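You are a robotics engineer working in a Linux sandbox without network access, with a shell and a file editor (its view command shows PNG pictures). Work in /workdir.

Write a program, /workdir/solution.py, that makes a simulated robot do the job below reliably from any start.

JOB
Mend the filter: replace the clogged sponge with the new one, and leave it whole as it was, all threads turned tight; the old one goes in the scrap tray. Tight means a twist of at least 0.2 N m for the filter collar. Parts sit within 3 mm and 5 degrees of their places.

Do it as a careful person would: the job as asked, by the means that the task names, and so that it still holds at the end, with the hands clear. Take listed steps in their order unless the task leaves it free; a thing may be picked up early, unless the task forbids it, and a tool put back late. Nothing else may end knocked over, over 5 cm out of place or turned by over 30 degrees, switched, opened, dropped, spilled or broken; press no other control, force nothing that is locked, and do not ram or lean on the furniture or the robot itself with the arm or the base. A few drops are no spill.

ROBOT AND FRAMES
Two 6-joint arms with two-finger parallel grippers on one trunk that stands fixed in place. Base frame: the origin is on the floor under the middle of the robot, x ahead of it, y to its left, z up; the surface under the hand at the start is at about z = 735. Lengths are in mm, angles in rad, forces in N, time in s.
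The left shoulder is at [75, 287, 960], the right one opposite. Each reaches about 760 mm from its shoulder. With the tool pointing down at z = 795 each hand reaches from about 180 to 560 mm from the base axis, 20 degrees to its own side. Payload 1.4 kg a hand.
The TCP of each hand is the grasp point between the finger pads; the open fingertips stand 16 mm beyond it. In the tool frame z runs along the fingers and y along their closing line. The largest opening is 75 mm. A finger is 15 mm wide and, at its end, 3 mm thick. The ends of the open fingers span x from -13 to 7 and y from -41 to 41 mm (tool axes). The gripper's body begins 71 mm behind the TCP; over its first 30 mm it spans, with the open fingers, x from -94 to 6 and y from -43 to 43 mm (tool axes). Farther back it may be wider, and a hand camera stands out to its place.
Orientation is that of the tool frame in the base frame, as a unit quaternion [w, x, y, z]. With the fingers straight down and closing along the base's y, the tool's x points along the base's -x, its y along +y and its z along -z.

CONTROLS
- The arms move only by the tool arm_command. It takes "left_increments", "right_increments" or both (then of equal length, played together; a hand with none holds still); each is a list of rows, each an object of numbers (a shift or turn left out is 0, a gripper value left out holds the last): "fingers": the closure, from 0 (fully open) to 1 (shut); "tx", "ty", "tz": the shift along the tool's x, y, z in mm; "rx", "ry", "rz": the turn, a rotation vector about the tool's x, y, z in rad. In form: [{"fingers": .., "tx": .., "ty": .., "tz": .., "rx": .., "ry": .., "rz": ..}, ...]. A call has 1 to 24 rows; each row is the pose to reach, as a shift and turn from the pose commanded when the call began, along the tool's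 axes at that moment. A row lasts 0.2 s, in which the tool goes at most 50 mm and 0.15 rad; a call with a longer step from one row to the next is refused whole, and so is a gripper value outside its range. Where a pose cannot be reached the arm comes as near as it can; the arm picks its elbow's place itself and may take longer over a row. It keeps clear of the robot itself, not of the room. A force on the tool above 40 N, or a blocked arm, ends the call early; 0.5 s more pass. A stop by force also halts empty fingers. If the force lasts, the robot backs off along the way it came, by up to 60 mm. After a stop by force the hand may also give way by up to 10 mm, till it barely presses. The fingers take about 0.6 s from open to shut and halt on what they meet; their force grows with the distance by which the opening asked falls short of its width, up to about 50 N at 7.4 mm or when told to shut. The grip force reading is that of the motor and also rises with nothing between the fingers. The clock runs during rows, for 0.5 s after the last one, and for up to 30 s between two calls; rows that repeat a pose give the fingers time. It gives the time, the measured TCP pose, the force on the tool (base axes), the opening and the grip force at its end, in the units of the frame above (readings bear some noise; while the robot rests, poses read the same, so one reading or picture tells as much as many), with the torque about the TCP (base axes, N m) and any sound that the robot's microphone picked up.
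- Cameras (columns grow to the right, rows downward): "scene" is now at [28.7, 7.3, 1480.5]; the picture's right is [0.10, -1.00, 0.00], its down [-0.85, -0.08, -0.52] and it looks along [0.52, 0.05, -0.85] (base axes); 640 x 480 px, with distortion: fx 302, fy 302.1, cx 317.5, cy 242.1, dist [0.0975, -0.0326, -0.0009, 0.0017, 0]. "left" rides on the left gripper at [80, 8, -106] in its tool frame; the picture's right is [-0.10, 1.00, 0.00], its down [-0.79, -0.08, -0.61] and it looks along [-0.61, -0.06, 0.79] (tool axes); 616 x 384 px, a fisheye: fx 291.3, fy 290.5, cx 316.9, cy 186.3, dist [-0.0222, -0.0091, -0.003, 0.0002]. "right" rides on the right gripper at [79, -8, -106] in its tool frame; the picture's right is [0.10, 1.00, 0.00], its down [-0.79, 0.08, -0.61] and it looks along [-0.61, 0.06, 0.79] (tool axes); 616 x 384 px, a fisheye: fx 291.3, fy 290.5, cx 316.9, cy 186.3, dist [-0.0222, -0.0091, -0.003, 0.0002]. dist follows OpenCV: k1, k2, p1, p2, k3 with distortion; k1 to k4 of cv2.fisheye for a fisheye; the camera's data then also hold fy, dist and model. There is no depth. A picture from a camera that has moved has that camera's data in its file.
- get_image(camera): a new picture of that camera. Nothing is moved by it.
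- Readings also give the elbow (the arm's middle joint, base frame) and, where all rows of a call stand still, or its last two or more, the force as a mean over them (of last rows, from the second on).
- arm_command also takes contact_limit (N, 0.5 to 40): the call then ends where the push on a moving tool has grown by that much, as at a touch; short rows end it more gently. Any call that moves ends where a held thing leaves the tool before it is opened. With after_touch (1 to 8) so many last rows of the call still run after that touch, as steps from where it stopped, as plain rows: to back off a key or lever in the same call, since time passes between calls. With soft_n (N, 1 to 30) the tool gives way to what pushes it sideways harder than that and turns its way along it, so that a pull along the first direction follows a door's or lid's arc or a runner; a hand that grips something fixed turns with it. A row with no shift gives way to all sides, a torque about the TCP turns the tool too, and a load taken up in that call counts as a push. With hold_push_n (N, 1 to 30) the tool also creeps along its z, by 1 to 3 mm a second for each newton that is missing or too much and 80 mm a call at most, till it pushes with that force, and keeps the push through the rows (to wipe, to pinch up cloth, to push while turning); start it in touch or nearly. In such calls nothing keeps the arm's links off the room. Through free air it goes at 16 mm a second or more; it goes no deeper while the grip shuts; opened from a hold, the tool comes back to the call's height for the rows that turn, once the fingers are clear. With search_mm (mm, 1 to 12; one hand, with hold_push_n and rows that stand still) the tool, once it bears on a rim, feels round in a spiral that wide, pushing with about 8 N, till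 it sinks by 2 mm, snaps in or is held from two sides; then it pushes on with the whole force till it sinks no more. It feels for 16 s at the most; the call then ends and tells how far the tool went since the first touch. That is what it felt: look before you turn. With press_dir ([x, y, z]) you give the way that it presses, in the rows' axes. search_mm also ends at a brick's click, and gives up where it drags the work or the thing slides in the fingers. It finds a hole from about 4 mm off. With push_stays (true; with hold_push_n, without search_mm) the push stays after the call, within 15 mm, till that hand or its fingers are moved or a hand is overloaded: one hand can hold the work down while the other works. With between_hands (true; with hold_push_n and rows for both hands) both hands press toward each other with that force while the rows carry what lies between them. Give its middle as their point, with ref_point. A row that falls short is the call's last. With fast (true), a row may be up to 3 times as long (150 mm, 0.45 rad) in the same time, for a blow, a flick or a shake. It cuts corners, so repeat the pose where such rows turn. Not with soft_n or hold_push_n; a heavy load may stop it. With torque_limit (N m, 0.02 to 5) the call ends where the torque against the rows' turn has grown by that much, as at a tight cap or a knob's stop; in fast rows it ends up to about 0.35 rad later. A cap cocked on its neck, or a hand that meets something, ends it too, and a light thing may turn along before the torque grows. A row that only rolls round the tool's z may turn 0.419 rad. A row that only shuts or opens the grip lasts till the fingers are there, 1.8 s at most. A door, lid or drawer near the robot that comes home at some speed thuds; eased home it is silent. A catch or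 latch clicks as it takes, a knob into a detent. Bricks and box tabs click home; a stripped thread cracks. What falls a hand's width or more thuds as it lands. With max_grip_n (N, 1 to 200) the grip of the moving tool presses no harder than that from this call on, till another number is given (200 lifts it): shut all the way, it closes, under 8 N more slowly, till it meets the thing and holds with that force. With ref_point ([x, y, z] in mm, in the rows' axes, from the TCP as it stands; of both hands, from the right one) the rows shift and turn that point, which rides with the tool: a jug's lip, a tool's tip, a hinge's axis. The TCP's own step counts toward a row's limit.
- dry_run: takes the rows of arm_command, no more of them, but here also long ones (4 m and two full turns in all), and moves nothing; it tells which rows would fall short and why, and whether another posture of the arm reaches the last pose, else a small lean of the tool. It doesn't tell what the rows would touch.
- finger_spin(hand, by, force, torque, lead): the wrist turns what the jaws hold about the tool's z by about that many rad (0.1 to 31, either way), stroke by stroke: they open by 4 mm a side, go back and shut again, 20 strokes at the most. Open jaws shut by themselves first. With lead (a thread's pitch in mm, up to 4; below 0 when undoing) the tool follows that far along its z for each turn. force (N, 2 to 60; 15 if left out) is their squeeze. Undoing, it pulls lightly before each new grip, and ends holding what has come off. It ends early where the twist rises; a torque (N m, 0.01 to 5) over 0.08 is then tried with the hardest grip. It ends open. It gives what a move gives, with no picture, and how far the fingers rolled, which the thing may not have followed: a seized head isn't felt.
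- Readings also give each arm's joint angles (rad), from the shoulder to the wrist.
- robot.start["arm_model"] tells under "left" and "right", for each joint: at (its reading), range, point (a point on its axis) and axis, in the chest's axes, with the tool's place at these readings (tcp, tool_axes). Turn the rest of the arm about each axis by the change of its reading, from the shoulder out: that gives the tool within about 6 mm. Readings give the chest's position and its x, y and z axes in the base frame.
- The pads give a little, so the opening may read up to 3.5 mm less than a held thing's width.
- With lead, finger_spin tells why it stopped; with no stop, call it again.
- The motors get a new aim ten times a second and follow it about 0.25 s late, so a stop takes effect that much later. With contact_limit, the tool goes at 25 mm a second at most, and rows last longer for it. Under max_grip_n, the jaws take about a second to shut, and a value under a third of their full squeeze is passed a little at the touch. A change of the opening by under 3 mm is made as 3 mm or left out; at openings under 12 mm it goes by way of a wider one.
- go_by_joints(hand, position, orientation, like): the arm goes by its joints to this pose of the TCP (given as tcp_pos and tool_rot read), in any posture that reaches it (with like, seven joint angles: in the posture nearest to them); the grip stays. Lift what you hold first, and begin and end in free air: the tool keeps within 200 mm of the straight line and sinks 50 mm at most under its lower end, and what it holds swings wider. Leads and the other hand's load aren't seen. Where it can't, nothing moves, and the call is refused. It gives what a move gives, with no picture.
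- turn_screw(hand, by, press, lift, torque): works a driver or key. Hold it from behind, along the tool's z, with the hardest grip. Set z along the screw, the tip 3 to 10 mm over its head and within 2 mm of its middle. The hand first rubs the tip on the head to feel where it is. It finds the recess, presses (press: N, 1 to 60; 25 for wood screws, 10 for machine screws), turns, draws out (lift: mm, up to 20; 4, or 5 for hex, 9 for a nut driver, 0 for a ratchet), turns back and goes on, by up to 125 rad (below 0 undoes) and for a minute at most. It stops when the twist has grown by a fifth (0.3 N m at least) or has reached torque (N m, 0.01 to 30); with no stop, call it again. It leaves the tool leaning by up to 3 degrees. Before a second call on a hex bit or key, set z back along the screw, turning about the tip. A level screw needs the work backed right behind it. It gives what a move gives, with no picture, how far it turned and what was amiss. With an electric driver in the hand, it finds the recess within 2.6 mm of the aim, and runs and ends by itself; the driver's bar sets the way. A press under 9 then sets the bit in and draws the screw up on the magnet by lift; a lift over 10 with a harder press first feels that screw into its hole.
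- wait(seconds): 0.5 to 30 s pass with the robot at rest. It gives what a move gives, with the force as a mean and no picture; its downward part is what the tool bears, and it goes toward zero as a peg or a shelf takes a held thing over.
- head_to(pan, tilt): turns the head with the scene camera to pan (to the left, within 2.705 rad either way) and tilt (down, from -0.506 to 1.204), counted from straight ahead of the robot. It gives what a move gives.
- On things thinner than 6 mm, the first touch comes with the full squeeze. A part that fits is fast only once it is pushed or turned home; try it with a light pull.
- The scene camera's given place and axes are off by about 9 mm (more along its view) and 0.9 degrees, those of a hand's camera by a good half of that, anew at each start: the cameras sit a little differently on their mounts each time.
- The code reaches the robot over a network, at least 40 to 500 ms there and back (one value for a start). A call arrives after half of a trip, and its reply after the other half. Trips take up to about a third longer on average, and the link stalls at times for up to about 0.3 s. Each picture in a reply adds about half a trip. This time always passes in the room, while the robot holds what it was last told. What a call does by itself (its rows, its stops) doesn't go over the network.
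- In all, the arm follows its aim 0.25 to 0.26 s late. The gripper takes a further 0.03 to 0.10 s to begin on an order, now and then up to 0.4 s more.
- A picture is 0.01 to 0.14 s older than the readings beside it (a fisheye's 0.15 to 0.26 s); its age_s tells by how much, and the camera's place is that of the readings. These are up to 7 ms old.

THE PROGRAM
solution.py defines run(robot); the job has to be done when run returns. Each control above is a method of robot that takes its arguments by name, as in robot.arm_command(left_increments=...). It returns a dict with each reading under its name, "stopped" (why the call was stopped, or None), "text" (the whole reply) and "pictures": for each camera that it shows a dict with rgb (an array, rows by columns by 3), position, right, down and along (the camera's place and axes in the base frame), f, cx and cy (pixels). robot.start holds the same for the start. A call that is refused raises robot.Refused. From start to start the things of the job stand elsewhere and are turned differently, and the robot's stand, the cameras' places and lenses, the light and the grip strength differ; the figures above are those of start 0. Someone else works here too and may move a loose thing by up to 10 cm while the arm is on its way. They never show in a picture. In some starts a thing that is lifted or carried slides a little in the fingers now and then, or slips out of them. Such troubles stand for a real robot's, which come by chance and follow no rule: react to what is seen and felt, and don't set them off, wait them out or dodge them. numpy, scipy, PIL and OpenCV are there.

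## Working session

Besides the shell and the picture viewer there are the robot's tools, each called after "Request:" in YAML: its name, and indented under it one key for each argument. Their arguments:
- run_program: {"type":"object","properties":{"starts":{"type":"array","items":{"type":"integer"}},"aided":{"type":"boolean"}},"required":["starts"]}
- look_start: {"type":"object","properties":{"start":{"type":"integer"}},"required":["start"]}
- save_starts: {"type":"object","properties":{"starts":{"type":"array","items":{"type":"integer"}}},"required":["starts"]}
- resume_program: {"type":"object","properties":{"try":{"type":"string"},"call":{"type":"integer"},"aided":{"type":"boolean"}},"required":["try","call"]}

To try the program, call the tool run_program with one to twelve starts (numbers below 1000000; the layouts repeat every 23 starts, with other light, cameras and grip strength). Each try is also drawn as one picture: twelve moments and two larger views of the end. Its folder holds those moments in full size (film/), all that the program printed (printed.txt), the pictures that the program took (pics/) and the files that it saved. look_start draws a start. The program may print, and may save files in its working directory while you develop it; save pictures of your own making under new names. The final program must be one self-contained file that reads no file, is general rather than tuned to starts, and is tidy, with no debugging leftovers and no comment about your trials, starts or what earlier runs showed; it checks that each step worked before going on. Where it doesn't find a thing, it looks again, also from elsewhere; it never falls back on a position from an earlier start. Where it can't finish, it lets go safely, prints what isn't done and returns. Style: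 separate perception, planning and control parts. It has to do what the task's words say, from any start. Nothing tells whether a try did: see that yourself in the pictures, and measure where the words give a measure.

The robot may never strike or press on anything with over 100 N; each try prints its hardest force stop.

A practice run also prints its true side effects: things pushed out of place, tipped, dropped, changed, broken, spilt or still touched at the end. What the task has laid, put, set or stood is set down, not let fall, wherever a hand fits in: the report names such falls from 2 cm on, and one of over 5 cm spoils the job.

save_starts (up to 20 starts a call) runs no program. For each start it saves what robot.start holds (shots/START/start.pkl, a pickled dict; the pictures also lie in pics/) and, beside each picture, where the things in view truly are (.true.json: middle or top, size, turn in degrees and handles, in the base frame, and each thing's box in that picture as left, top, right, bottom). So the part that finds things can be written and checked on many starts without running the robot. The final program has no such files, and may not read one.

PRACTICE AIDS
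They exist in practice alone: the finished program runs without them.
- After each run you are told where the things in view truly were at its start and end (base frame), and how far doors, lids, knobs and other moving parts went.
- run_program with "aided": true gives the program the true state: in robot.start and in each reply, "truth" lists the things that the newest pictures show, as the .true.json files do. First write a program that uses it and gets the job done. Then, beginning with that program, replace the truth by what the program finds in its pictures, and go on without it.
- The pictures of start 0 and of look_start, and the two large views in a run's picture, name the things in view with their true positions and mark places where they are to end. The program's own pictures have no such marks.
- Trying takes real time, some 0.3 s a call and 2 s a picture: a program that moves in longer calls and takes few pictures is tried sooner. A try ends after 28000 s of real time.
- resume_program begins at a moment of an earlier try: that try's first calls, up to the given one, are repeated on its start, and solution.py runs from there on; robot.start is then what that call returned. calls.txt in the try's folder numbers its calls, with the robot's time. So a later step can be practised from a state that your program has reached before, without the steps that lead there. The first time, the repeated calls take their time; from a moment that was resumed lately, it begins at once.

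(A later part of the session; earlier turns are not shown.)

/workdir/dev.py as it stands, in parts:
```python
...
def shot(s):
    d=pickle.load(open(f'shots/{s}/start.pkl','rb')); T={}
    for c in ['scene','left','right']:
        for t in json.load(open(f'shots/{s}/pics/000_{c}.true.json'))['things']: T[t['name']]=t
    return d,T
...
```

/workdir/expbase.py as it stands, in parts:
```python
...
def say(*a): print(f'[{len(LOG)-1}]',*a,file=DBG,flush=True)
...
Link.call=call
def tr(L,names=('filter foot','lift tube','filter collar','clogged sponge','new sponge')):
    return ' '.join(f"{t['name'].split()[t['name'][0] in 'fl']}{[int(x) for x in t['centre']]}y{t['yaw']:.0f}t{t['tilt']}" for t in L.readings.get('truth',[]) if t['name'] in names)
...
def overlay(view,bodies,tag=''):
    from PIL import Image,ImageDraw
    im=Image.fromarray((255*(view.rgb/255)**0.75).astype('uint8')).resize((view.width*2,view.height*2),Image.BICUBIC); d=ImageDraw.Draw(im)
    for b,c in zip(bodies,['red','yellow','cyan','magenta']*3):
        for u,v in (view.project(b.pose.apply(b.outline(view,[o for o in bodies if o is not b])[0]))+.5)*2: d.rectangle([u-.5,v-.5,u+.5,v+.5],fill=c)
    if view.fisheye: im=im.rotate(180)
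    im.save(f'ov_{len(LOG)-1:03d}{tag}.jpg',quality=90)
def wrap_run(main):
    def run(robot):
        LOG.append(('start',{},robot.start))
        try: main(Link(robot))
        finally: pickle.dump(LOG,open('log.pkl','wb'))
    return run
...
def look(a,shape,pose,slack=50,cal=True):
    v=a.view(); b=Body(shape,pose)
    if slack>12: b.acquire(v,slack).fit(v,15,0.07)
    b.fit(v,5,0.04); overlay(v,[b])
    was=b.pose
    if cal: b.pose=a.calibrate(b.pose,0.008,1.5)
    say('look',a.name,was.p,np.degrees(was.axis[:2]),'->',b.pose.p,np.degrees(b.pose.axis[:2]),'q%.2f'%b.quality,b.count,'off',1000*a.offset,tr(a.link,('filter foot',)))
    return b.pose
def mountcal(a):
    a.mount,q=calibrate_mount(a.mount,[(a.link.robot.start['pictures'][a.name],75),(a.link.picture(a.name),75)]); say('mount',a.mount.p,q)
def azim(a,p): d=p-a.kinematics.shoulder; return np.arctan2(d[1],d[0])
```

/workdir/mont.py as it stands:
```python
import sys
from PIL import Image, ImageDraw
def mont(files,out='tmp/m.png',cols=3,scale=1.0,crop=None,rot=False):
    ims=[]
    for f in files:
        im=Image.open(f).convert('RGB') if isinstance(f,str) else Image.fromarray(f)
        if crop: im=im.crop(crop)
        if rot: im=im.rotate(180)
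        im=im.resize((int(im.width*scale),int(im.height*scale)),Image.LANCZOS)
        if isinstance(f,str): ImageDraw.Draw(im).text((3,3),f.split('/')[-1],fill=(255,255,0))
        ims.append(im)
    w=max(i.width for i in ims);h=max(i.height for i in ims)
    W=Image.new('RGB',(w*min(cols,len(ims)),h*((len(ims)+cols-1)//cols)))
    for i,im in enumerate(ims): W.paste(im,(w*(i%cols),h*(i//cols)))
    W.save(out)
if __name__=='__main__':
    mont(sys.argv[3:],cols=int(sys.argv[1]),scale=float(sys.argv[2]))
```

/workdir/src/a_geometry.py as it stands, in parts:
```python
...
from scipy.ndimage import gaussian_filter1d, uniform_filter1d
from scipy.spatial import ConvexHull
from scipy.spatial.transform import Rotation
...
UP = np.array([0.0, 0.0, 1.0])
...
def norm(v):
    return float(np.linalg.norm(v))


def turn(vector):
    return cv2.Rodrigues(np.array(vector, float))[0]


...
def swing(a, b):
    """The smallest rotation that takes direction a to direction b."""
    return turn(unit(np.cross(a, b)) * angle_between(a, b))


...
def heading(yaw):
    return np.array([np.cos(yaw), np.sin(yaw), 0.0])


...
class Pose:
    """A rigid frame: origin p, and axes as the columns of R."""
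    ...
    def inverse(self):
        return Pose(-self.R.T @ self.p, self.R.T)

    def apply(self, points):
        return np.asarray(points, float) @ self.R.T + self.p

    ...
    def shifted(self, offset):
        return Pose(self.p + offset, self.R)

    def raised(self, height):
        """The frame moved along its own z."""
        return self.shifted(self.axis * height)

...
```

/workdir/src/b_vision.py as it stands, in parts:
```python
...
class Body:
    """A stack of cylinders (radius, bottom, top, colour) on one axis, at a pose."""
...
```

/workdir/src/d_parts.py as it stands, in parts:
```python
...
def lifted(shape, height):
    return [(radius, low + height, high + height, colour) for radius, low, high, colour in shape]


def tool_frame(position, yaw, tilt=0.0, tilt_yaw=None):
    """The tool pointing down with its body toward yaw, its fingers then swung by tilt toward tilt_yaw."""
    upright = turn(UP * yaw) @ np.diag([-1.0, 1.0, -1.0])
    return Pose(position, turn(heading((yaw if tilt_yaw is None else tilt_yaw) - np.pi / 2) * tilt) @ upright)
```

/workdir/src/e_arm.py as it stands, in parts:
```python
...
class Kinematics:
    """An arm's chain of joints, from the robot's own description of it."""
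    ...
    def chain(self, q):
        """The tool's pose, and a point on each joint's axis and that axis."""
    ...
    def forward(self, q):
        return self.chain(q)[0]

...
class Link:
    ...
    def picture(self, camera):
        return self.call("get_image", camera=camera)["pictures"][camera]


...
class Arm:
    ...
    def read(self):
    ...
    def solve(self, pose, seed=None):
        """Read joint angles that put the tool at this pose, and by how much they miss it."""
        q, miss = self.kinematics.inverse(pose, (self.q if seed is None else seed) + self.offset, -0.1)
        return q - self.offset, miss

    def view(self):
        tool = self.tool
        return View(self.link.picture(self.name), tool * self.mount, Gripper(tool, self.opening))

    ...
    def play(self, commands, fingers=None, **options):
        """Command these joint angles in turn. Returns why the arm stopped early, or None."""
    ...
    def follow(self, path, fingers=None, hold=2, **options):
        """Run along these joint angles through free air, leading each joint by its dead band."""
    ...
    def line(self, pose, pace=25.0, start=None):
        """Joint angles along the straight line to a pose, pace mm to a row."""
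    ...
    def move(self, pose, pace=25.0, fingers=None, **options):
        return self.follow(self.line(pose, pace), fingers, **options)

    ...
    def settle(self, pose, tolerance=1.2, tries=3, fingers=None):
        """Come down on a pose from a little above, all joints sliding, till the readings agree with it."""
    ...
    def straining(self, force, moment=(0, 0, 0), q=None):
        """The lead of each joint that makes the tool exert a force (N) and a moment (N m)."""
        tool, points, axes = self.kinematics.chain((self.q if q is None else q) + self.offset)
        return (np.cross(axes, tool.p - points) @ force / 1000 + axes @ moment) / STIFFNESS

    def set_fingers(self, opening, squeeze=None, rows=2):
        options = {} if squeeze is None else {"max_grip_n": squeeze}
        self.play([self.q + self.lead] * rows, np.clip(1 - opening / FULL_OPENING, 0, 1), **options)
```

View /workdir/tmp/m.png

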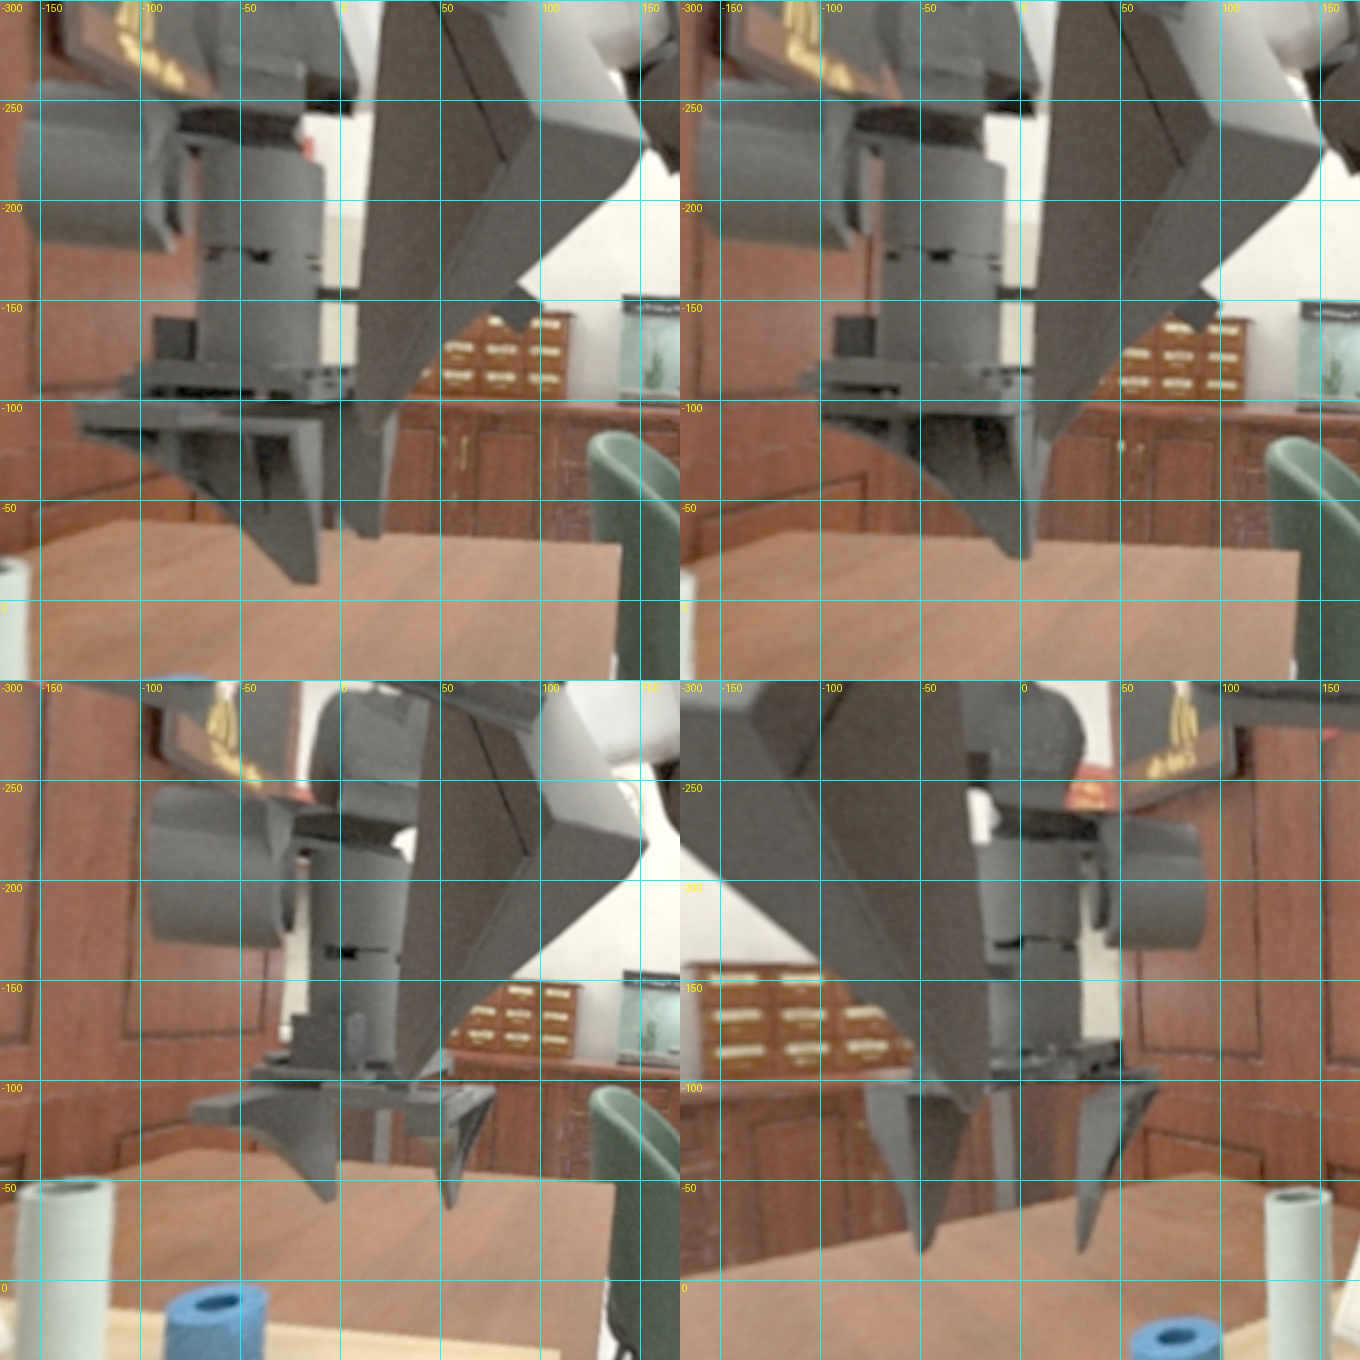

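View /workdir/tmp/m2.png

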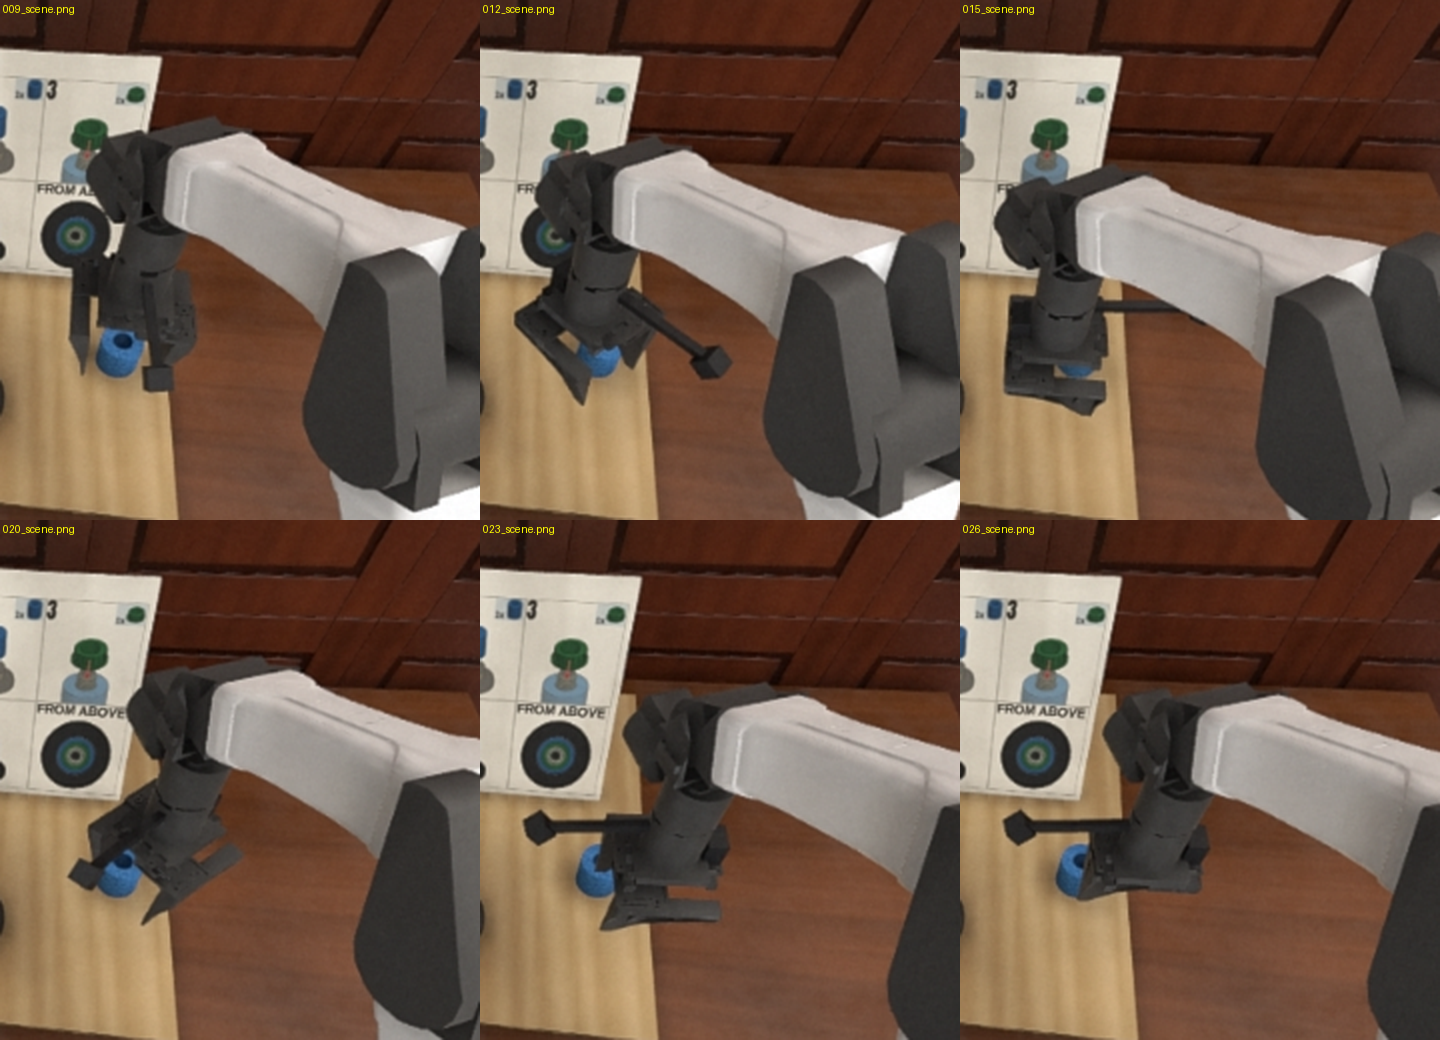

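```bash
cd /workdir && cat > src/f_room.py <<'EOF'


# =============================================================================
# Planning: what the arms take up, and what is in their way
# =============================================================================

def beads(start, end, radius, count):
    return [(*point, radius) for point in np.linspace(start, end, count)]


# Spheres (x, y, z, radius) in tool axes; a finger's y counts from its pad.
FINGER_BEADS = np.array(
    [(2, 1.5, 12, 4), (-4, 1.5, 12, 4), (1, 2.5, 3, 5), (-10, 2.5, 3, 5)] + beads((0, 4, -9), (-19, 4, -9), 6, 3)
    + beads((-2, 7, -23), (-28, 7, -23), 8, 3) + beads((-4, 10, -39), (-48, 10, -39), 11, 4)
    + beads((-6, 13, -56), (-88, 13, -56), 14, 5))
HAND_BEADS = np.array(
    [bead for y in (-31, -10, 10, 31) for bead in beads((-6, y, -73), (-92, y, -73), 13, 5)]
    + [(-82, 0, -94, 18)] + beads((-44, 0, -95), (-44, 0, -175), 33, 4)
    + beads((0, 0, -116), (66, 0, -116), 11, 5) + [(86, 0, -113, 22)])


def arm_beads(kinematics, q, opening):
    """Spheres (x, y, z, radius) that cover the hand, the wrist and both long links."""
    tool, points, axes = kinematics.chain(q)
    fingers = FINGER_BEADS + (0, opening / 2, 0, 0)
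    hand = np.vstack([fingers, fingers * (1, -1, 1, 1), HAND_BEADS])
    hand[:, :3] = tool.apply(hand[:, :3])
    wrist = tool.apply((-44, 0, -168))
    links = (beads(wrist + 58 * axes[4], wrist + 80 * axes[4], 40, 2)
             + beads(points[3] - 15 * axes[3], points[3] + 15 * axes[3], 38, 2)
             + beads(points[3], points[2], 42, 7)[1:] + beads(points[2], points[1], 52, 5))
    return np.vstack([hand, links])


def bead_gap(first, second):
    return float((cdist(first[:, :3], second[:, :3]) - first[:, 3:] - second[:, 3]).min())


def box_gap(local, half):
    """Distance from points to a box round the origin; below zero inside it."""
    out = np.abs(local) - half
    return np.linalg.norm(np.maximum(out, 0), axis=1) + np.minimum(out.max(axis=1), 0)


def body_gap(spheres, body):
    local = body.pose.local(spheres[:, :3])
    radial = np.hypot(local[:, 0], local[:, 1])
    return min(float((box_gap(np.column_stack([radial, local[:, 2] - (low + high) / 2]), (radius, (high - low) / 2))
                      - spheres[:, 3]).min()) for radius, low, high, _ in body.shape)
EOF
sed -i 's/^from scipy.spatial import ConvexHull/from scipy.spatial import ConvexHull\nfrom scipy.spatial.distance import cdist/' src/a_geometry.py
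cat > an4.py <<'EOF'
from dev import *
import time
from scipy.optimize import minimize
WHOLE=FOOT+lifted(OLD_SPONGE,40)+lifted(COLLAR,90)+lifted(TUBE,108)
st,T=shot(0); chest=Pose(st["chest position"], np.array(st["chest axes"]).T)
KK={h:Kinematics(st['arm_model'][h],chest) for h in ('left','right')}
def az(K,p): d=p-K.shoulder; return np.arctan2(d[1],d[0])
def ik(K,T):
    a=az(K,T.p); return K.inverse(T,[-a,0.6,1.6,0.7,1.57,0],0.03)
def comp(K,q,p):
    t,P,X=K.chain(q); J=np.cross(X,p-P); lead=J[:,2]/1000/STIFFNESS
    return norm(np.cross(X,t.p-P).T@lead),lead
def frame(p,yaw,tx,ty,a):
    v=turn(UP*a)@np.array([tx,ty,0]); return tool_frame(p,a+yaw,norm(v),np.arctan2(v[1],v[0]))
for s in map(int,sys.argv[1:]):
  F=np.array(shot(s)[1]['filter foot']['centre'])-(0,0,61); body=Body(WHOLE,Pose(F))
  for hn,pn in (('right','left'),('left','right')):
    H,P=KK[hn],KK[pn]; ah,ap=az(H,F),az(P,F)
    def ev(x,full=False):
        tip=F+heading(ah+x[0])*45+UP*12
        Th=frame(tip,x[1],x[2],x[3],az(H,tip)).raised(-16); qh,mh=ik(H,Th)
        Tp=frame(F+UP*180,x[4],x[5],x[6],ap); qp,mp=ik(P,Tp); qp2,mp2=ik(P,Tp.shifted(UP*30))
        bh=arm_beads(H,qh,0); bp=arm_beads(P,qp,44)
        g1=body_gap(bh,Body(WHOLE[1:],Pose(F))); g2=bead_gap(bh,bp)
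        ch,lh=comp(H,qh,tip); cp,lp=comp(P,qp,Tp.p)
        # sideways tilt about tool x spoils the grip on the tube
        skew=abs(Tp.R[2,1])
        c=ch+cp+0.2*(mh+mp+mp2)+0.3*max(0,8-g1)+0.1*max(0,25-g2)+10*skew
        if full: print(s,hn,'holds',x,'c %.2f %.2f gaps %.0f %.0f miss %.0f %.0f %.0f'%(ch,cp,g1,g2,mh,mp,mp2),1000*lh,1000*lp)
        return c
    rng=np.random.default_rng(0); res=[]
    for k in range(250):
        x=np.r_[rng.uniform(-np.pi,np.pi),rng.uniform(-2,2),rng.uniform(0,0.7),rng.uniform(-.5,.5),0,0.3,0]; res.append((ev(x),x))
    res.sort(key=lambda r:r[0]); out=[]
    for c,x in res[:4]:
        r=minimize(ev,x,method='Nelder-Mead',options=dict(maxfev=400,initial_simplex=np.vstack([x,x+0.15*np.eye(7)]))); out.append((r.fun,r.x))
    for c,x in sorted(out,key=lambda r:r[0])[:3]: ev(x,True)
EOF
time ./py an4.py 0 1
```

```text
0 right holds [-2.88 -0.77  0.34  0.45  0.05  0.11  0.01] c 4.94 3.03 gaps 9 25 miss 0 0 0 [  0.    -5.45  -2.84  -1.91 -10.77   2.35] [-0.   -5.36 -2.91  1.79 -0.12 -0.  ]
0 right holds [ 3.17  1.18  0.31 -0.15  0.06  0.11  0.01] c 5.18 3.03 gaps 8 25 miss 0 0 0 [ 0.   -5.52 -3.16 -4.79  6.99 -1.47] [-0.   -5.36 -2.91  1.79 -0.14 -0.  ]
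0 right holds [-2.73 -1.73  0.21  0.24 -0.01  0.11 -0.  ] c 5.19 3.03 gaps 9 25 miss 0 0 0 [ 0.   -5.53 -3.05 -3.76 -9.11  0.73] [-0.   -5.36 -2.91  1.79  0.02 -0.  ]
0 left holds [ 2.26  0.6   0.11 -0.52  0.44  0.3   0.14] c 3.88 4.50 gaps 11 25 miss 0 0 0 [ -0.    -4.85  -2.13   4.59 -10.45   2.06] [ 0.   -6.15 -3.53 -3.42 -0.51 -0.01]
0 left holds [ 3.14  1.03  0.36 -0.49  0.19  0.31  0.06] c 4.24 4.47 gaps 8 25 miss 0 0 0 [ -0.    -4.54  -2.3   -1.29 -12.24   2.32] [ 0.   -6.15 -3.51 -3.33 -0.19 -0.  ]
0 left holds [-2.52 -1.51  0.12  0.66  0.2   0.31  0.07] c 4.42 4.47 gaps 11 25 miss 0 0 0 [-0.   -4.59 -1.86  4.54 14.11 -0.66] [ 0.   -6.15 -3.51 -3.33 -0.2  -0.  ]
1 right holds [-2.47 -1.4   0.09  0.35  0.32  0.33  0.11] c 5.05 4.63 gaps 10 25 miss 0 0 0 [  0.    -5.96  -2.9    1.05 -10.22   0.65] [-0.   -6.21 -3.57 -3.77  0.45 -0.  ]
1 right holds [-3.17 -1.81  0.14  0.34  0.14  0.33  0.05] c 5.32 4.63 gaps 9 25 miss 0 0 0 [  0.    -5.82  -3.03  -1.77 -10.48   0.26] [-0.   -6.21 -3.57 -3.77  0.18 -0.  ]
1 right holds [ 3.12  1.25  0.31 -0.06 -0.02  0.34 -0.01] c 5.75 4.62 gaps 8 25 miss 0 0 0 [ 0.   -5.92 -3.43 -5.92  5.37 -1.37] [-0.   -6.21 -3.57 -3.77 -0.02 -0.  ]
1 left holds [ 2.65  1.45 -0.02 -0.34 -0.75  0.38 -0.36] c 4.45 5.54 gaps 9 25 miss 0 0 0 [-0.   -5.6  -2.56  3.53 -9.77  0.12] [ 0.   -6.51 -3.84 -5.87  3.03 -0.  ]
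1 left holds [ 1.97  0.95  0.03 -0.42 -0.03  0.43 -0.01] c 4.76 5.51 gaps 10 25 miss 0 0 0 [ -0.    -5.89  -2.59   4.47 -10.05   1.15] [ 0.   -6.53 -3.86 -6.04  0.1  -0.  ]
1 left holds [ 2.81  1.38  0.1  -0.45 -0.07  0.43 -0.03] c 4.79 5.51 gaps 10 25 miss 0 0 0 [ -0.    -5.5   -2.58   2.15 -11.72   0.79] [ 0.   -6.53 -3.86 -6.04  0.2  -0.  ]
real	0m53.523s
user	0m52.444s
sys	0m0.101s
```

```bash
cd /workdir && cat >> expbase.py <<'EOF'
def frame(p,yaw,tx,ty,a):
    v=turn(UP*a)@np.array([tx,ty,0]); return tool_frame(p,a+yaw,norm(v),np.arctan2(v[1],v[0]))
def err(a): return a.kinematics.forward(a.q+a.lead).gap(a.kinematics.forward(a.q))[0]
def rep(a,tag=''):
    say(tag,a.name,a.tool.p,'lead',(1000*a.lead).round(),'e%.0f'%err(a),'F',a.force,'T',(100*a.torque).round(),'w',a.opening,a.link.readings[a.name+'_grasp_force'])
EOF
cat > solution.py <<'EOF'
exec(open('/workdir/expbase.py').read())
def main(L):
    l=Arm(L,'left'); r=Arm(L,'right')
    F=np.array([t for t in L.robot.start['truth'] if t['name']=='filter foot'][0]['centre'])-(0,0,61)
    al,ar=azim(l,F),azim(r,F)
    l.move(tool_frame(F-heading(al)*190+UP*250,al,0.15),35); mountcal(l)
    r.move(tool_frame(F-heading(ar)*220+UP*250,ar,0.15),35); mountcal(r)
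    Fl=look(l,WHOLE,Pose(F))
    Fr=look(r,WHOLE,Pose(F))
    def hp(d,z): return frame(Fr.p+heading(ar-2.88)*d+UP*z,-0.77,0.34,0.45,ar).raised(-16)
    r.move(hp(120,130)); Fr=look(r,WHOLE,Fr)
    r.move(hp(65,60),fingers=1); Fr=look(r,WHOLE,Fr,20)
    r.settle(hp(47,32)); rep(r,str(hp(47,32).p)); Fr=look(r,WHOLE,Fr,10)
    r.follow(r.line(hp(45,10),4)); rep(r,str(hp(45,12).p)); say(tr(L,('filter foot',)))
    qr=r.q.copy()
    for f in (5,10,14): r.play([qr+r.straining(-UP*f,q=qr)]*2); rep(r,f'f{f}'); say(tr(L,('filter foot',)))
    Fr=look(r,WHOLE,Fr,10,False)
    l.move(tool_frame(Fl.p+UP*240-heading(al)*40,al,0.2),fingers=0.4); Fl=look(l,WHOLE,Fl,20)
    g=lambda z: tool_frame(Fl.p+UP*z,al,0.15)
    l.move(g(215)); l.settle(g(180)); rep(l,str(g(180).p)); Fl=look(l,WHOLE,Fl,10)
    l.settle(g(180)); rep(l,str(g(180).p))
    l.set_fingers(0,200); rep(l,'grip'); rep(r)
    L.picture('scene')
    ql=l.q.copy(); z0=l.tool.p[2]
    r.play([qr+r.straining(-UP*16,q=qr)]*2); rep(r)
    for f in np.arange(8,45,2.):
        s=l.play([ql+l.straining(UP*f,q=ql)]*2); rep(l,f'f{f}'); rep(r); say(tr(L,('filter foot','lift tube')))
        if s or l.tool.p[2]-z0-(r.tool.p[2]-r.kinematics.forward(qr+r.offset).p[2])>25: break
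    L.picture('left');L.picture('right');L.picture('scene'); say(tr(L))
run=wrap_run(main)
EOF
```

```text
(no output)
```

Request:
run_program:
  starts: [0]
  aided: true

```text
start 0: the program ran to its end; ended at 54 s after 46 calls; force stops 0; side effects: airlift foot is still touched; airlift tube is still touched; picture: runs/013_start0/film.png
truly, at the start (base frame, mm): filter foot middle [433.0, 51.0, 805.0], turned -52.0 degrees; new sponge middle [517.0, -157.0, 769.0], turned 90.0 degrees; filter collar middle [433.0, 51.0, 842.0], turned -52.0 degrees; lift tube middle [433.0, 51.0, 895.0], turned -52.0 degrees; clogged sponge middle [433.0, 51.0, 809.0], turned -52.0 degrees; airlift scrap top [553.0, 227.0, 748.0], turned -90.0 degrees; scrap tray middle [553.0, 227.0, 755.0], turned -90.0 degrees; filter work board middle [601.0, 47.0, 739.0], turned -90.0 degrees
truly, at the end (base frame, mm): filter foot middle [437.0, 54.0, 805.0], turned -53.0 degrees; new sponge middle [517.0, -157.0, 769.0], turned 90.0 degrees; filter collar middle [437.0, 54.0, 842.0], turned -53.0 degrees; lift tube middle [450.0, 42.0, 999.0], turned -55.0 degrees; clogged sponge middle [437.0, 54.0, 809.0], turned -53.0 degrees; airlift scrap top [553.0, 227.0, 748.0], turned -90.0 degrees; filter work board middle [601.0, 47.0, 739.0], turned -90.0 degrees; scrap tray middle [553.0, 227.0, 755.0], turned -90.0 degrees; filter leaflet middle [760.0, 45.0, 877.0], turned -90.0 degrees; gift box work board middle [645.0, 170.0, 429.0], turned -90.0 degrees
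```

```bash
cd /workdir && cut -c1-200 runs/013_start0/dbg.txt
```

```text
[2] mount [  83.7    5.8 -108.3] 0.8340111748947735
[4] mount [ 76.8  -6.9 -97.8] 0.8235563568183636
[5] look left [454.9  30.  757.1] [-4.1  1.8] -> [426.4  45.1 743.6] [-0.6  0.2] q0.80 205 off [-0.9  1.3  0.6 65.1 -9.2  1.7] foot[433, 51, 805]y-52t0
[6] look right [430.9  69.3 746.9] [-0.3 -1.2] -> [427.4  59.6 743.9] [-0.1 -0.1] q0.80 218 off [ 0.  -2.7 -0.3 20.  11.2 -1.6] foot[433, 51, 805]y-52t0
[8] look right [430.8  56.1 745.2] [-1.4 -0.5] -> [430.9  53.8 744. ] [-0.2 -0.1] q0.80 237 off [-0.  -2.8 -1.9 25.3 14.9 34. ] foot[433, 51, 805]y-52t0
[10] look right [429.3  55.2 745.4] [-0.2 -0.2] -> [430.3  55.7 744.5] [-0.1 -0.1] q0.74 374 off [-0.   3.  -8.8 27.2 15.3 36.3] foot[433, 51, 805]y-52t0
[12] [406.4   7.2 790. ] right [406.5   7.4 790.9] lead [ 2.  6.  7. -7.  5.  4.] e5 F [-1.3  0.1  0.4] T [0. 4. 5.] w 0.0 38.5
[13] look right [430.   56.  744.7] [-0.3 -0.4] -> [430.2  55.8 744.4] [-0.2 -0.3] q0.68 349 off [  0.    4.2 -11.1  29.7  16.7  38.8] foot[433, 51, 805]y-52t0
[14] [407.4   9.  769.9] right [404.9   6.8 774. ] lead [  2.   6.   1. -22.   2.   1.] e4 F [-7.  -4.2  5.5] T [ -6. -12.  -2.] w 0.0 38.8
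[14] foot[433, 51, 805]y-52t0
[15] f5 right [404.9   5.5 772.7] lead [  1.  27.  10.   7.  44. -12.] e22 F [-5.5 -3.4  8.1] T [ 0. -7. -3.] w 0.0 38.7
[15] foot[433, 51, 805]y-52t0
[16] f10 right [404.7   5.3 771.8] lead [ -0.  52.  26.  10.  91. -21.] e44 F [-3.4 -2.2 11. ] T [4. 7. 2.] w 0.0 38.1
[16] foot[433, 51, 805]y-52t0
[17] f14 right [404.8   4.6 770.7] lead [  1.  70.  39.  12. 130. -30.] e61 F [-4.8 -4.  16. ] T [  3. -17.  -1.] w 0.0 39.2
[17] foot[433, 51, 805]y-52t0
[18] look right [430.1  53.5 739.8] [-0.   0.6] -> [430.1  53.5 739.8] [-0.   0.6] q0.70 339 off [  0.    4.2 -11.1  29.7  16.7  38.8] foot[433, 51, 805]y-52t0
[20] look left [421.7  40.9 745.5] [-1.1  0.8] -> [418.4  42.4 744.4] [-0.5  0.4] q0.77 267 off [ -0.1  15.2 -18.7  83.9 -10.8  -3.9] foot[433, 51, 805]y-52t0
[24] [418.4  42.4 924.4] left [419.4  41.2 927. ] lead [ 2.  6.  7. -7.  5.  4.] e4 F [ 2.3 -1.   1.6] T [ 5.  6. -4.] w 45.1 0.1
[25] look left [418.   42.2 743.3] [-0.4  0.4] -> [416.5  43.5 743.9] [-0.2  0.2] q0.75 308 off [  0.   13.5 -18.   88.6 -10.   -4. ] foot[433, 52, 805]y-52t0
[26] [416.5  43.5 923.9] left [417.1  43.7 924.6] lead [ 2.  6.  7. -7.  5.  4.] e4 F [ 1.7 -2.2  1.3] T [ 4.  6. -3.] w 45.1 0.1
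[27] grip left [416.9  43.5 924.6] lead [ 2.  7.  6. -6.  5.  4.] e4 F [ 1.5 -1.   3.1] T [ 3.  7. -2.] w 20.2 49.6
[27]  right [404.7   5.1 770.6] lead [  2.  67.  41.  12. 138. -30.] e61 F [-3.6 -2.5 16.3] T [ 2. -7.  0.] w 0.0 38.2
[29]  right [404.1   5.1 770.4] lead [  1.  77.  47.  12. 157. -35.] e70 F [-3.3 -1.2 17. ] T [ 4. -9. -1.] w 0.0 38.4
[30] f8.0 left [417.   43.8 926.2] lead [ -1. -38. -25.   4.  -4.  -0.] e24 F [-3.7  2.9 -8. ] T [-8. -2. -3.] w 20.2 50.3
[30]  right [404.    5.2 770.4] lead [  1.  77.  46.  12. 157. -35.] e70 F [-3.7 -2.5 18.9] T [  6. -18.  -4.] w 0.0 38.6
[30] foot[433, 52, 805]y-52t0 tube[433, 52, 895]y-53t0
[31] f10.0 left [416.9  43.9 926.9] lead [ -0. -48. -29.   3.  -4.  -0.] e30 F [-2.4  0.8 -9.2] T [-2. -7.  0.] w 20.2 50.1
[31]  right [404.    5.2 770.5] lead [  1.  78.  46.  12. 157. -35.] e70 F [-3.4 -2.  18.2] T [  3. -16.  -5.] w 0.0 38.2
[31] foot[433, 52, 805]y-52t0 tube[433, 52, 895]y-53t0
[32] f12.0 left [416.8  43.9 927.2] lead [ -1. -58. -35.   4.  -4.  -0.] e36 F [ -4.8   3.2 -13.2] T [ -3. -15.   2.] w 20.2 49.8
[32]  right [404.    5.2 770.5] lead [  1.  78.  46.  12. 157. -35.] e70 F [-3.7 -1.7 18.2] T [  6. -20.   1.] w 0.0 38.3
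[32] foot[433, 52, 805]y-52t0 tube[433, 52, 895]y-53t0
[33] f14.0 left [417.5  43.9 927.8] lead [  1. -68. -39.   5.  -3.  -1.] e42 F [ -2.3   1.8 -13.1] T [  0. -12.   4.] w 20.2 49.8
[33]  right [404.    5.3 770.5] lead [  1.  78.  47.  12. 157. -35.] e70 F [-3.7 -1.9 17.9] T [  8. -15.  -3.] w 0.0 38.8
[33] foot[433, 52, 805]y-53t0 tube[433, 52, 895]y-53t0
[34] f16.0 left [417.6  43.5 928.5] lead [ -0. -78. -43.   6.  -4.   0.] e47 F [  3.7  -1.8 -11.8] T [ 9. -7. -1.] w 20.2 49.9
[34]  right [404.    5.3 770.5] lead [  1.  78.  47.  12. 157. -35.] e70 F [-2.5 -1.5 17.5] T [  5. -13.  -1.] w 0.0 38.5
[34] foot[433, 52, 805]y-53t0 tube[433, 51, 895]y-53t0
[35] f18.0 left [417.6  43.4 928.9] lead [ -0. -89. -47.   5.  -4.   0.] e53 F [  3.9  -2.9 -13.1] T [  8. -12.   3.] w 20.2 49.7
[35]  right [404.    5.3 770.5] lead [  1.  78.  47.  12. 157. -35.] e70 F [-2.9 -2.3 18.7] T [  5. -11.  -2.] w 0.0 38.4
[35] foot[433, 52, 805]y-53t0 tube[433, 51, 895]y-53t0
[36] f20.0 left [417.8  43.5 929.3] lead [ -1. -99. -53.   7.  -7.   0.] e59 F [  1.2  -1.4 -14.1] T [ 11. -20.   1.] w 20.2 49.9
[36]  right [404.    5.3 770.5] lead [  1.  78.  47.  12. 157. -35.] e70 F [-2.5 -1.6 18.6] T [ 1. -9. -4.] w 0.0 38.0
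[36] foot[433, 52, 805]y-53t0 tube[433, 51, 895]y-53t0
[37] f22.0 left [417.6  43.2 929.8] lead [  -1. -109.  -58.    7.   -5.   -0.] e65 F [  1.2  -1.1 -15.6] T [ 10. -24.   0.] w 20.2 50.5
[37]  right [404.    5.4 770.6] lead [  0.  78.  47.  12. 157. -35.] e70 F [-2.5 -1.5 18.1] T [ 1. -8. -3.] w 0.0 37.9
[37] foot[433, 52, 805]y-53t0 tube[433, 51, 895]y-53t0
[38] f24.0 left [417.7  43.3 930.3] lead [  -1. -119.  -62.    6.   -5.    0.] e71 F [ -0.3  -0.4 -19.2] T [  8. -22.  -2.] w 20.2 49.8
[38]  right [404.1   5.4 770.6] lead [  1.  77.  48.  11. 157. -35.] e70 F [-1.4 -1.2 18.3] T [ 2. -8. -3.] w 0.0 38.6
[38] foot[433, 52, 805]y-53t0 tube[433, 51, 895]y-54t0
[39] f26.0 left [418.1  42.8 931.3] lead [  -2. -131.  -61.    4.   -8.   -0.] e77 F [  4.   -3.  -18.9] T [ 24. -20.  -4.] w 20.2 50.2
[39]  right [404.2   5.6 770.6] lead [  0.  77.  49.  11. 157. -35.] e70 F [-2.2 -1.6 17.3] T [ 2. -2. -3.] w 0.0 38.4
[39] foot[434, 52, 806]y-53t1 tube[433, 51, 895]y-54t0
[40] f28.0 left [418.2  42.8 931.7] lead [  -2. -138.  -73.   10.  -10.   -0.] e83 F [  3.6  -2.5 -19.6] T [ 16. -30.   3.] w 20.2 50.1
[40]  right [404.9   5.9 770.5] lead [  1.  75.  52.  11. 158. -32.] e71 F [-2.3 -1.5 17.2] T [ 3. -2. -1.] w 0.0 37.8
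[40] foot[434, 52, 806]y-53t1 tube[434, 51, 895]y-54t1
[41] f30.0 left [418.9  42.6 932.5] lead [  -3. -151.  -72.    8.  -13.   -1.] e88 F [  6.   -4.9 -19.9] T [ 24. -29.  -1.] w 20.2 50.0
[41]  right [405.6   6.3 770.5] lead [  1.  76.  50.  18. 158. -33.] e71 F [-2.6 -0.6 17.2] T [ 3. -1. -1.] w 0.0 38.1
[41] foot[435, 52, 806]y-53t1 tube[434, 51, 896]y-54t1
[42] f32.0 left [419.5  43.3 932.8] lead [  -1. -157.  -84.   15.  -14.   -1.] e94 F [  0.7  -2.  -23. ] T [ 24. -38.  -2.] w 20.2 50.1
[42]  right [406.4   6.9 770.6] lead [  1.  76.  48.  25. 159. -35.] e72 F [-2.9 -0.3 16. ] T [ 5. -3.  1.] w 0.0 38.3
[42] foot[436, 53, 806]y-53t1 tube[435, 51, 896]y-54t1
[43] TEXT ['heard: pop']
[43] f34.0 left [ 428.5   37.5 1030.2] lead [ -1.  -0.   5.  -2. -16.   2.] e3 F [-1.5  1.2 -1.1] T [ 7. -3.  1.] w 20.0 49.9
[43]  right [407.6   7.2 770. ] lead [  1.  74.  51.  28. 157. -33.] e72 F [-4.7 -1.4 19. ] T [10. -6.  6.] w 0.0 38.2
[43] foot[437, 54, 805]y-53t0 tube[450, 42, 999]y-55t14
[46] foot[437, 54, 805]y-53t0 new[517, -157, 769]y90t0 collar[437, 54, 842]y-53t0 tube[450, 42, 999]y-55t14 clogged[437, 54, 809]y-53t0
```

```bash
cd /workdir && cat > exp1.py <<'EOF'
exec(open('/workdir/expbase.py').read())
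POST=[(9,104,122,'dark')]
NOTUBE=FOOT+lifted(OLD_SPONGE,40)+lifted(COLLAR,90)
def tube_off(L):
    l=Arm(L,'left'); r=Arm(L,'right')
    F=np.array([t for t in L.robot.start['truth'] if t['name']=='filter foot'][0]['centre'])-(0,0,61)
    al,ar=azim(l,F),azim(r,F)
    l.move(tool_frame(F-heading(al)*190+UP*250,al,0.15),35); mountcal(l)
    r.move(tool_frame(F-heading(ar)*220+UP*250,ar,0.15),35); mountcal(r)
    Fl=look(l,WHOLE,Pose(F))
    Fr=look(r,WHOLE,Pose(F))
    def hp(d,z): return frame(Fr.p+heading(ar-2.88)*d+UP*z,-0.77,0.34,0.45,ar).raised(-16)
    r.move(hp(120,130)); Fr=look(r,WHOLE,Fr)
    r.move(hp(65,60),fingers=1); Fr=look(r,WHOLE,Fr,20)
    r.settle(hp(47,32)); Fr=look(r,WHOLE,Fr,10)
    r.follow(r.line(hp(45,10),4))
    qr=r.q.copy()
    r.play([qr+r.straining(-UP*f,q=qr) for f in (5,10,15,17,17)]); rep(r)
    l.move(tool_frame(Fl.p+UP*240-heading(al)*40,al,0.2),fingers=0.4); Fl=look(l,WHOLE,Fl,20)
    g=lambda z: tool_frame(Fl.p+UP*z,al,0.15)
    l.move(g(215)); l.settle(g(180)); Fl=look(l,WHOLE,Fl,10)
    l.settle(g(180))
    l.set_fingers(0,200); rep(l,'grip')
    ql=l.q.copy(); z0=l.tool.p[2]; held=l.tool.inverse()*Fl.raised(108)
    for f in np.arange(14,45,4.):
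        s=l.play([ql+l.straining(UP*f,q=ql)]*2); rep(l,f'f{f}')
        if s or l.tool.p[2]-z0>45: break
    r.play([qr]*2); r.move(hp(70,60)); r.move(tool_frame(F-heading(ar)*230+UP*250,ar,0.15),35,fingers=0)
    say(tr(L))
    v=l.view(); b=Body(TUBE,l.tool*held).fit(v,5,0.08); overlay(v,[b]); held2=l.tool.inverse()*b.pose
    say('held',held.p,held2.p,np.degrees(held.axis),np.degrees(held2.axis),b.quality); held=held2
    spot=Pose((400,270,744)); a=azim(l,spot.p)
    def put(z):
        T=tool_frame(spot.p,a,0.15); T=Pose(T.p,swing((T*held).axis,UP)@T.R); return T.shifted(spot.p+UP*z-(T*held).p)
    l.move(put(150)); l.move(put(30)); l.settle(put(10)); l.follow(l.line(put(-4),3)); rep(l,'down'); say(tr(L,('lift tube',)))
    l.set_fingers(45); l.move(l.tool.shifted(UP*70)); say(tr(L,('lift tube',)))
    l.move(tool_frame(Fl.p+UP*200-heading(al)*40,al,0.2),fingers=0); Fl=look(l,NOTUBE,Fl,20)
    return l,r,Fl,al,ar
def stroke(l,poses,force,moment=0):
    path=[]; q=l.q
    for T in poses: q=l.solve(T,q)[0]; path.append(q)
    P=np.vstack([l.q,path]); lead=np.zeros(6); cmds=[]
    for i in range(1,len(P)):
        ahead=P[min(i+1,len(P)-1)]-P[max(i-1,1)]
        lead=np.clip(ahead/(0.3*DEAD_BAND),-1,1)*DEAD_BAND
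        cmds.append(P[i]+lead+l.straining(force,UP*moment,P[i]))
    return l.play(cmds+[cmds[-1]])
EOF
cat > solution.py <<'EOF'
exec(open('/workdir/exp1.py').read())
def main(L):
    l,r,Fl,al,ar=tube_off(L)
    l.move(tool_frame(Fl.p+UP*150-heading(al)*60,al,0.5)); Fl=look(l,NOTUBE,Fl,20)
    names=('filter foot','filter collar')
    g=lambda yaw,z: tool_frame(Fl.p+UP*z,al+yaw,0.0)
    z=108
    for k in range(12):
        l.move(g(-0.9,z+25),fingers=0); Fl=look(l,FOOT+lifted(OLD_SPONGE,40),Fl,10)
        v=l.view(); c=Body(COLLAR,Fl.raised(z-18)).fit(v,4,0.01); overlay(v,[c]); z=c.pose.p[2]-744+19; say('collar',c.pose.p,c.quality,z)
        l.settle(g(-0.9,z)); rep(l,str(g(0,z).p)); l.set_fingers(0,200); rep(l,'grip'); say(tr(L,names))
        f=22 if k==0 else 8
        q=l.q.copy(); l.play([q+l.straining(-UP*f)]*2); rep(l,'press')
        for y0,y1 in ([(-0.9,-0.8),(-0.8,-0.7),(-0.7,-0.5),(-0.5,0),(0,0.9)] if k==0 else [(-0.9,0.9)]):
            stroke(l,[g(y,z) for y in np.linspace(y0,y1,int((y1-y0)/0.11)+2)],-UP*f); rep(l,f'y{y1} q6 {l.q[5]:.2f}'); say(tr(L,names))
        q=l.q.copy(); l.play([q]*2); rep(l,'relax')
        if k>1:
            l.play([q+l.straining(UP*9)]*2); rep(l,'lift'); say(tr(L,names))
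            if l.tool.p[2]>744+z+15: pass
            l.play([q+l.straining(-UP*4)]*2)
        l.set_fingers(75); say(tr(L,names))
    L.picture('left');L.picture('right');L.picture('scene'); say(tr(L))
run=wrap_run(main)
EOF
```

```text
(no output)
```

Request:
run_program:
  starts: [0]
  aided: true

```text
start 0: the program ran to its end; ended at 352 s after 206 calls; force stops 2, the hardest at 40 N; side effects: none; picture: runs/014_start0/film.png
truly, at the start (base frame, mm): filter foot middle [433.0, 51.0, 805.0], turned -52.0 degrees; new sponge middle [517.0, -157.0, 769.0], turned 90.0 degrees; filter collar middle [433.0, 51.0, 842.0], turned -52.0 degrees; lift tube middle [433.0, 51.0, 895.0], turned -52.0 degrees; clogged sponge middle [433.0, 51.0, 809.0], turned -52.0 degrees; airlift scrap top [553.0, 227.0, 748.0], turned -90.0 degrees; scrap tray middle [553.0, 227.0, 755.0], turned -90.0 degrees; filter work board middle [601.0, 47.0, 739.0], turned -90.0 degrees
truly, at the end (base frame, mm): filter foot middle [570.0, -7.0, 805.0], turned -33.0 degrees; new sponge middle [517.0, -157.0, 769.0], turned 90.0 degrees; filter collar middle [570.0, -7.0, 850.0], turned -174.0 degrees; lift tube middle [416.0, 272.0, 786.0], turned -27.0 degrees; clogged sponge middle [572.0, -7.0, 809.0], turned -11.0 degrees; airlift scrap top [553.0, 227.0, 748.0], turned -90.0 degrees; filter work board middle [601.0, 47.0, 739.0], turned -90.0 degrees; scrap tray middle [553.0, 227.0, 755.0], turned -90.0 degrees; filter leaflet middle [760.0, 45.0, 877.0], turned -90.0 degrees; gift box work board middle [645.0, 170.0, 429.0], turned -90.0 degrees
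```

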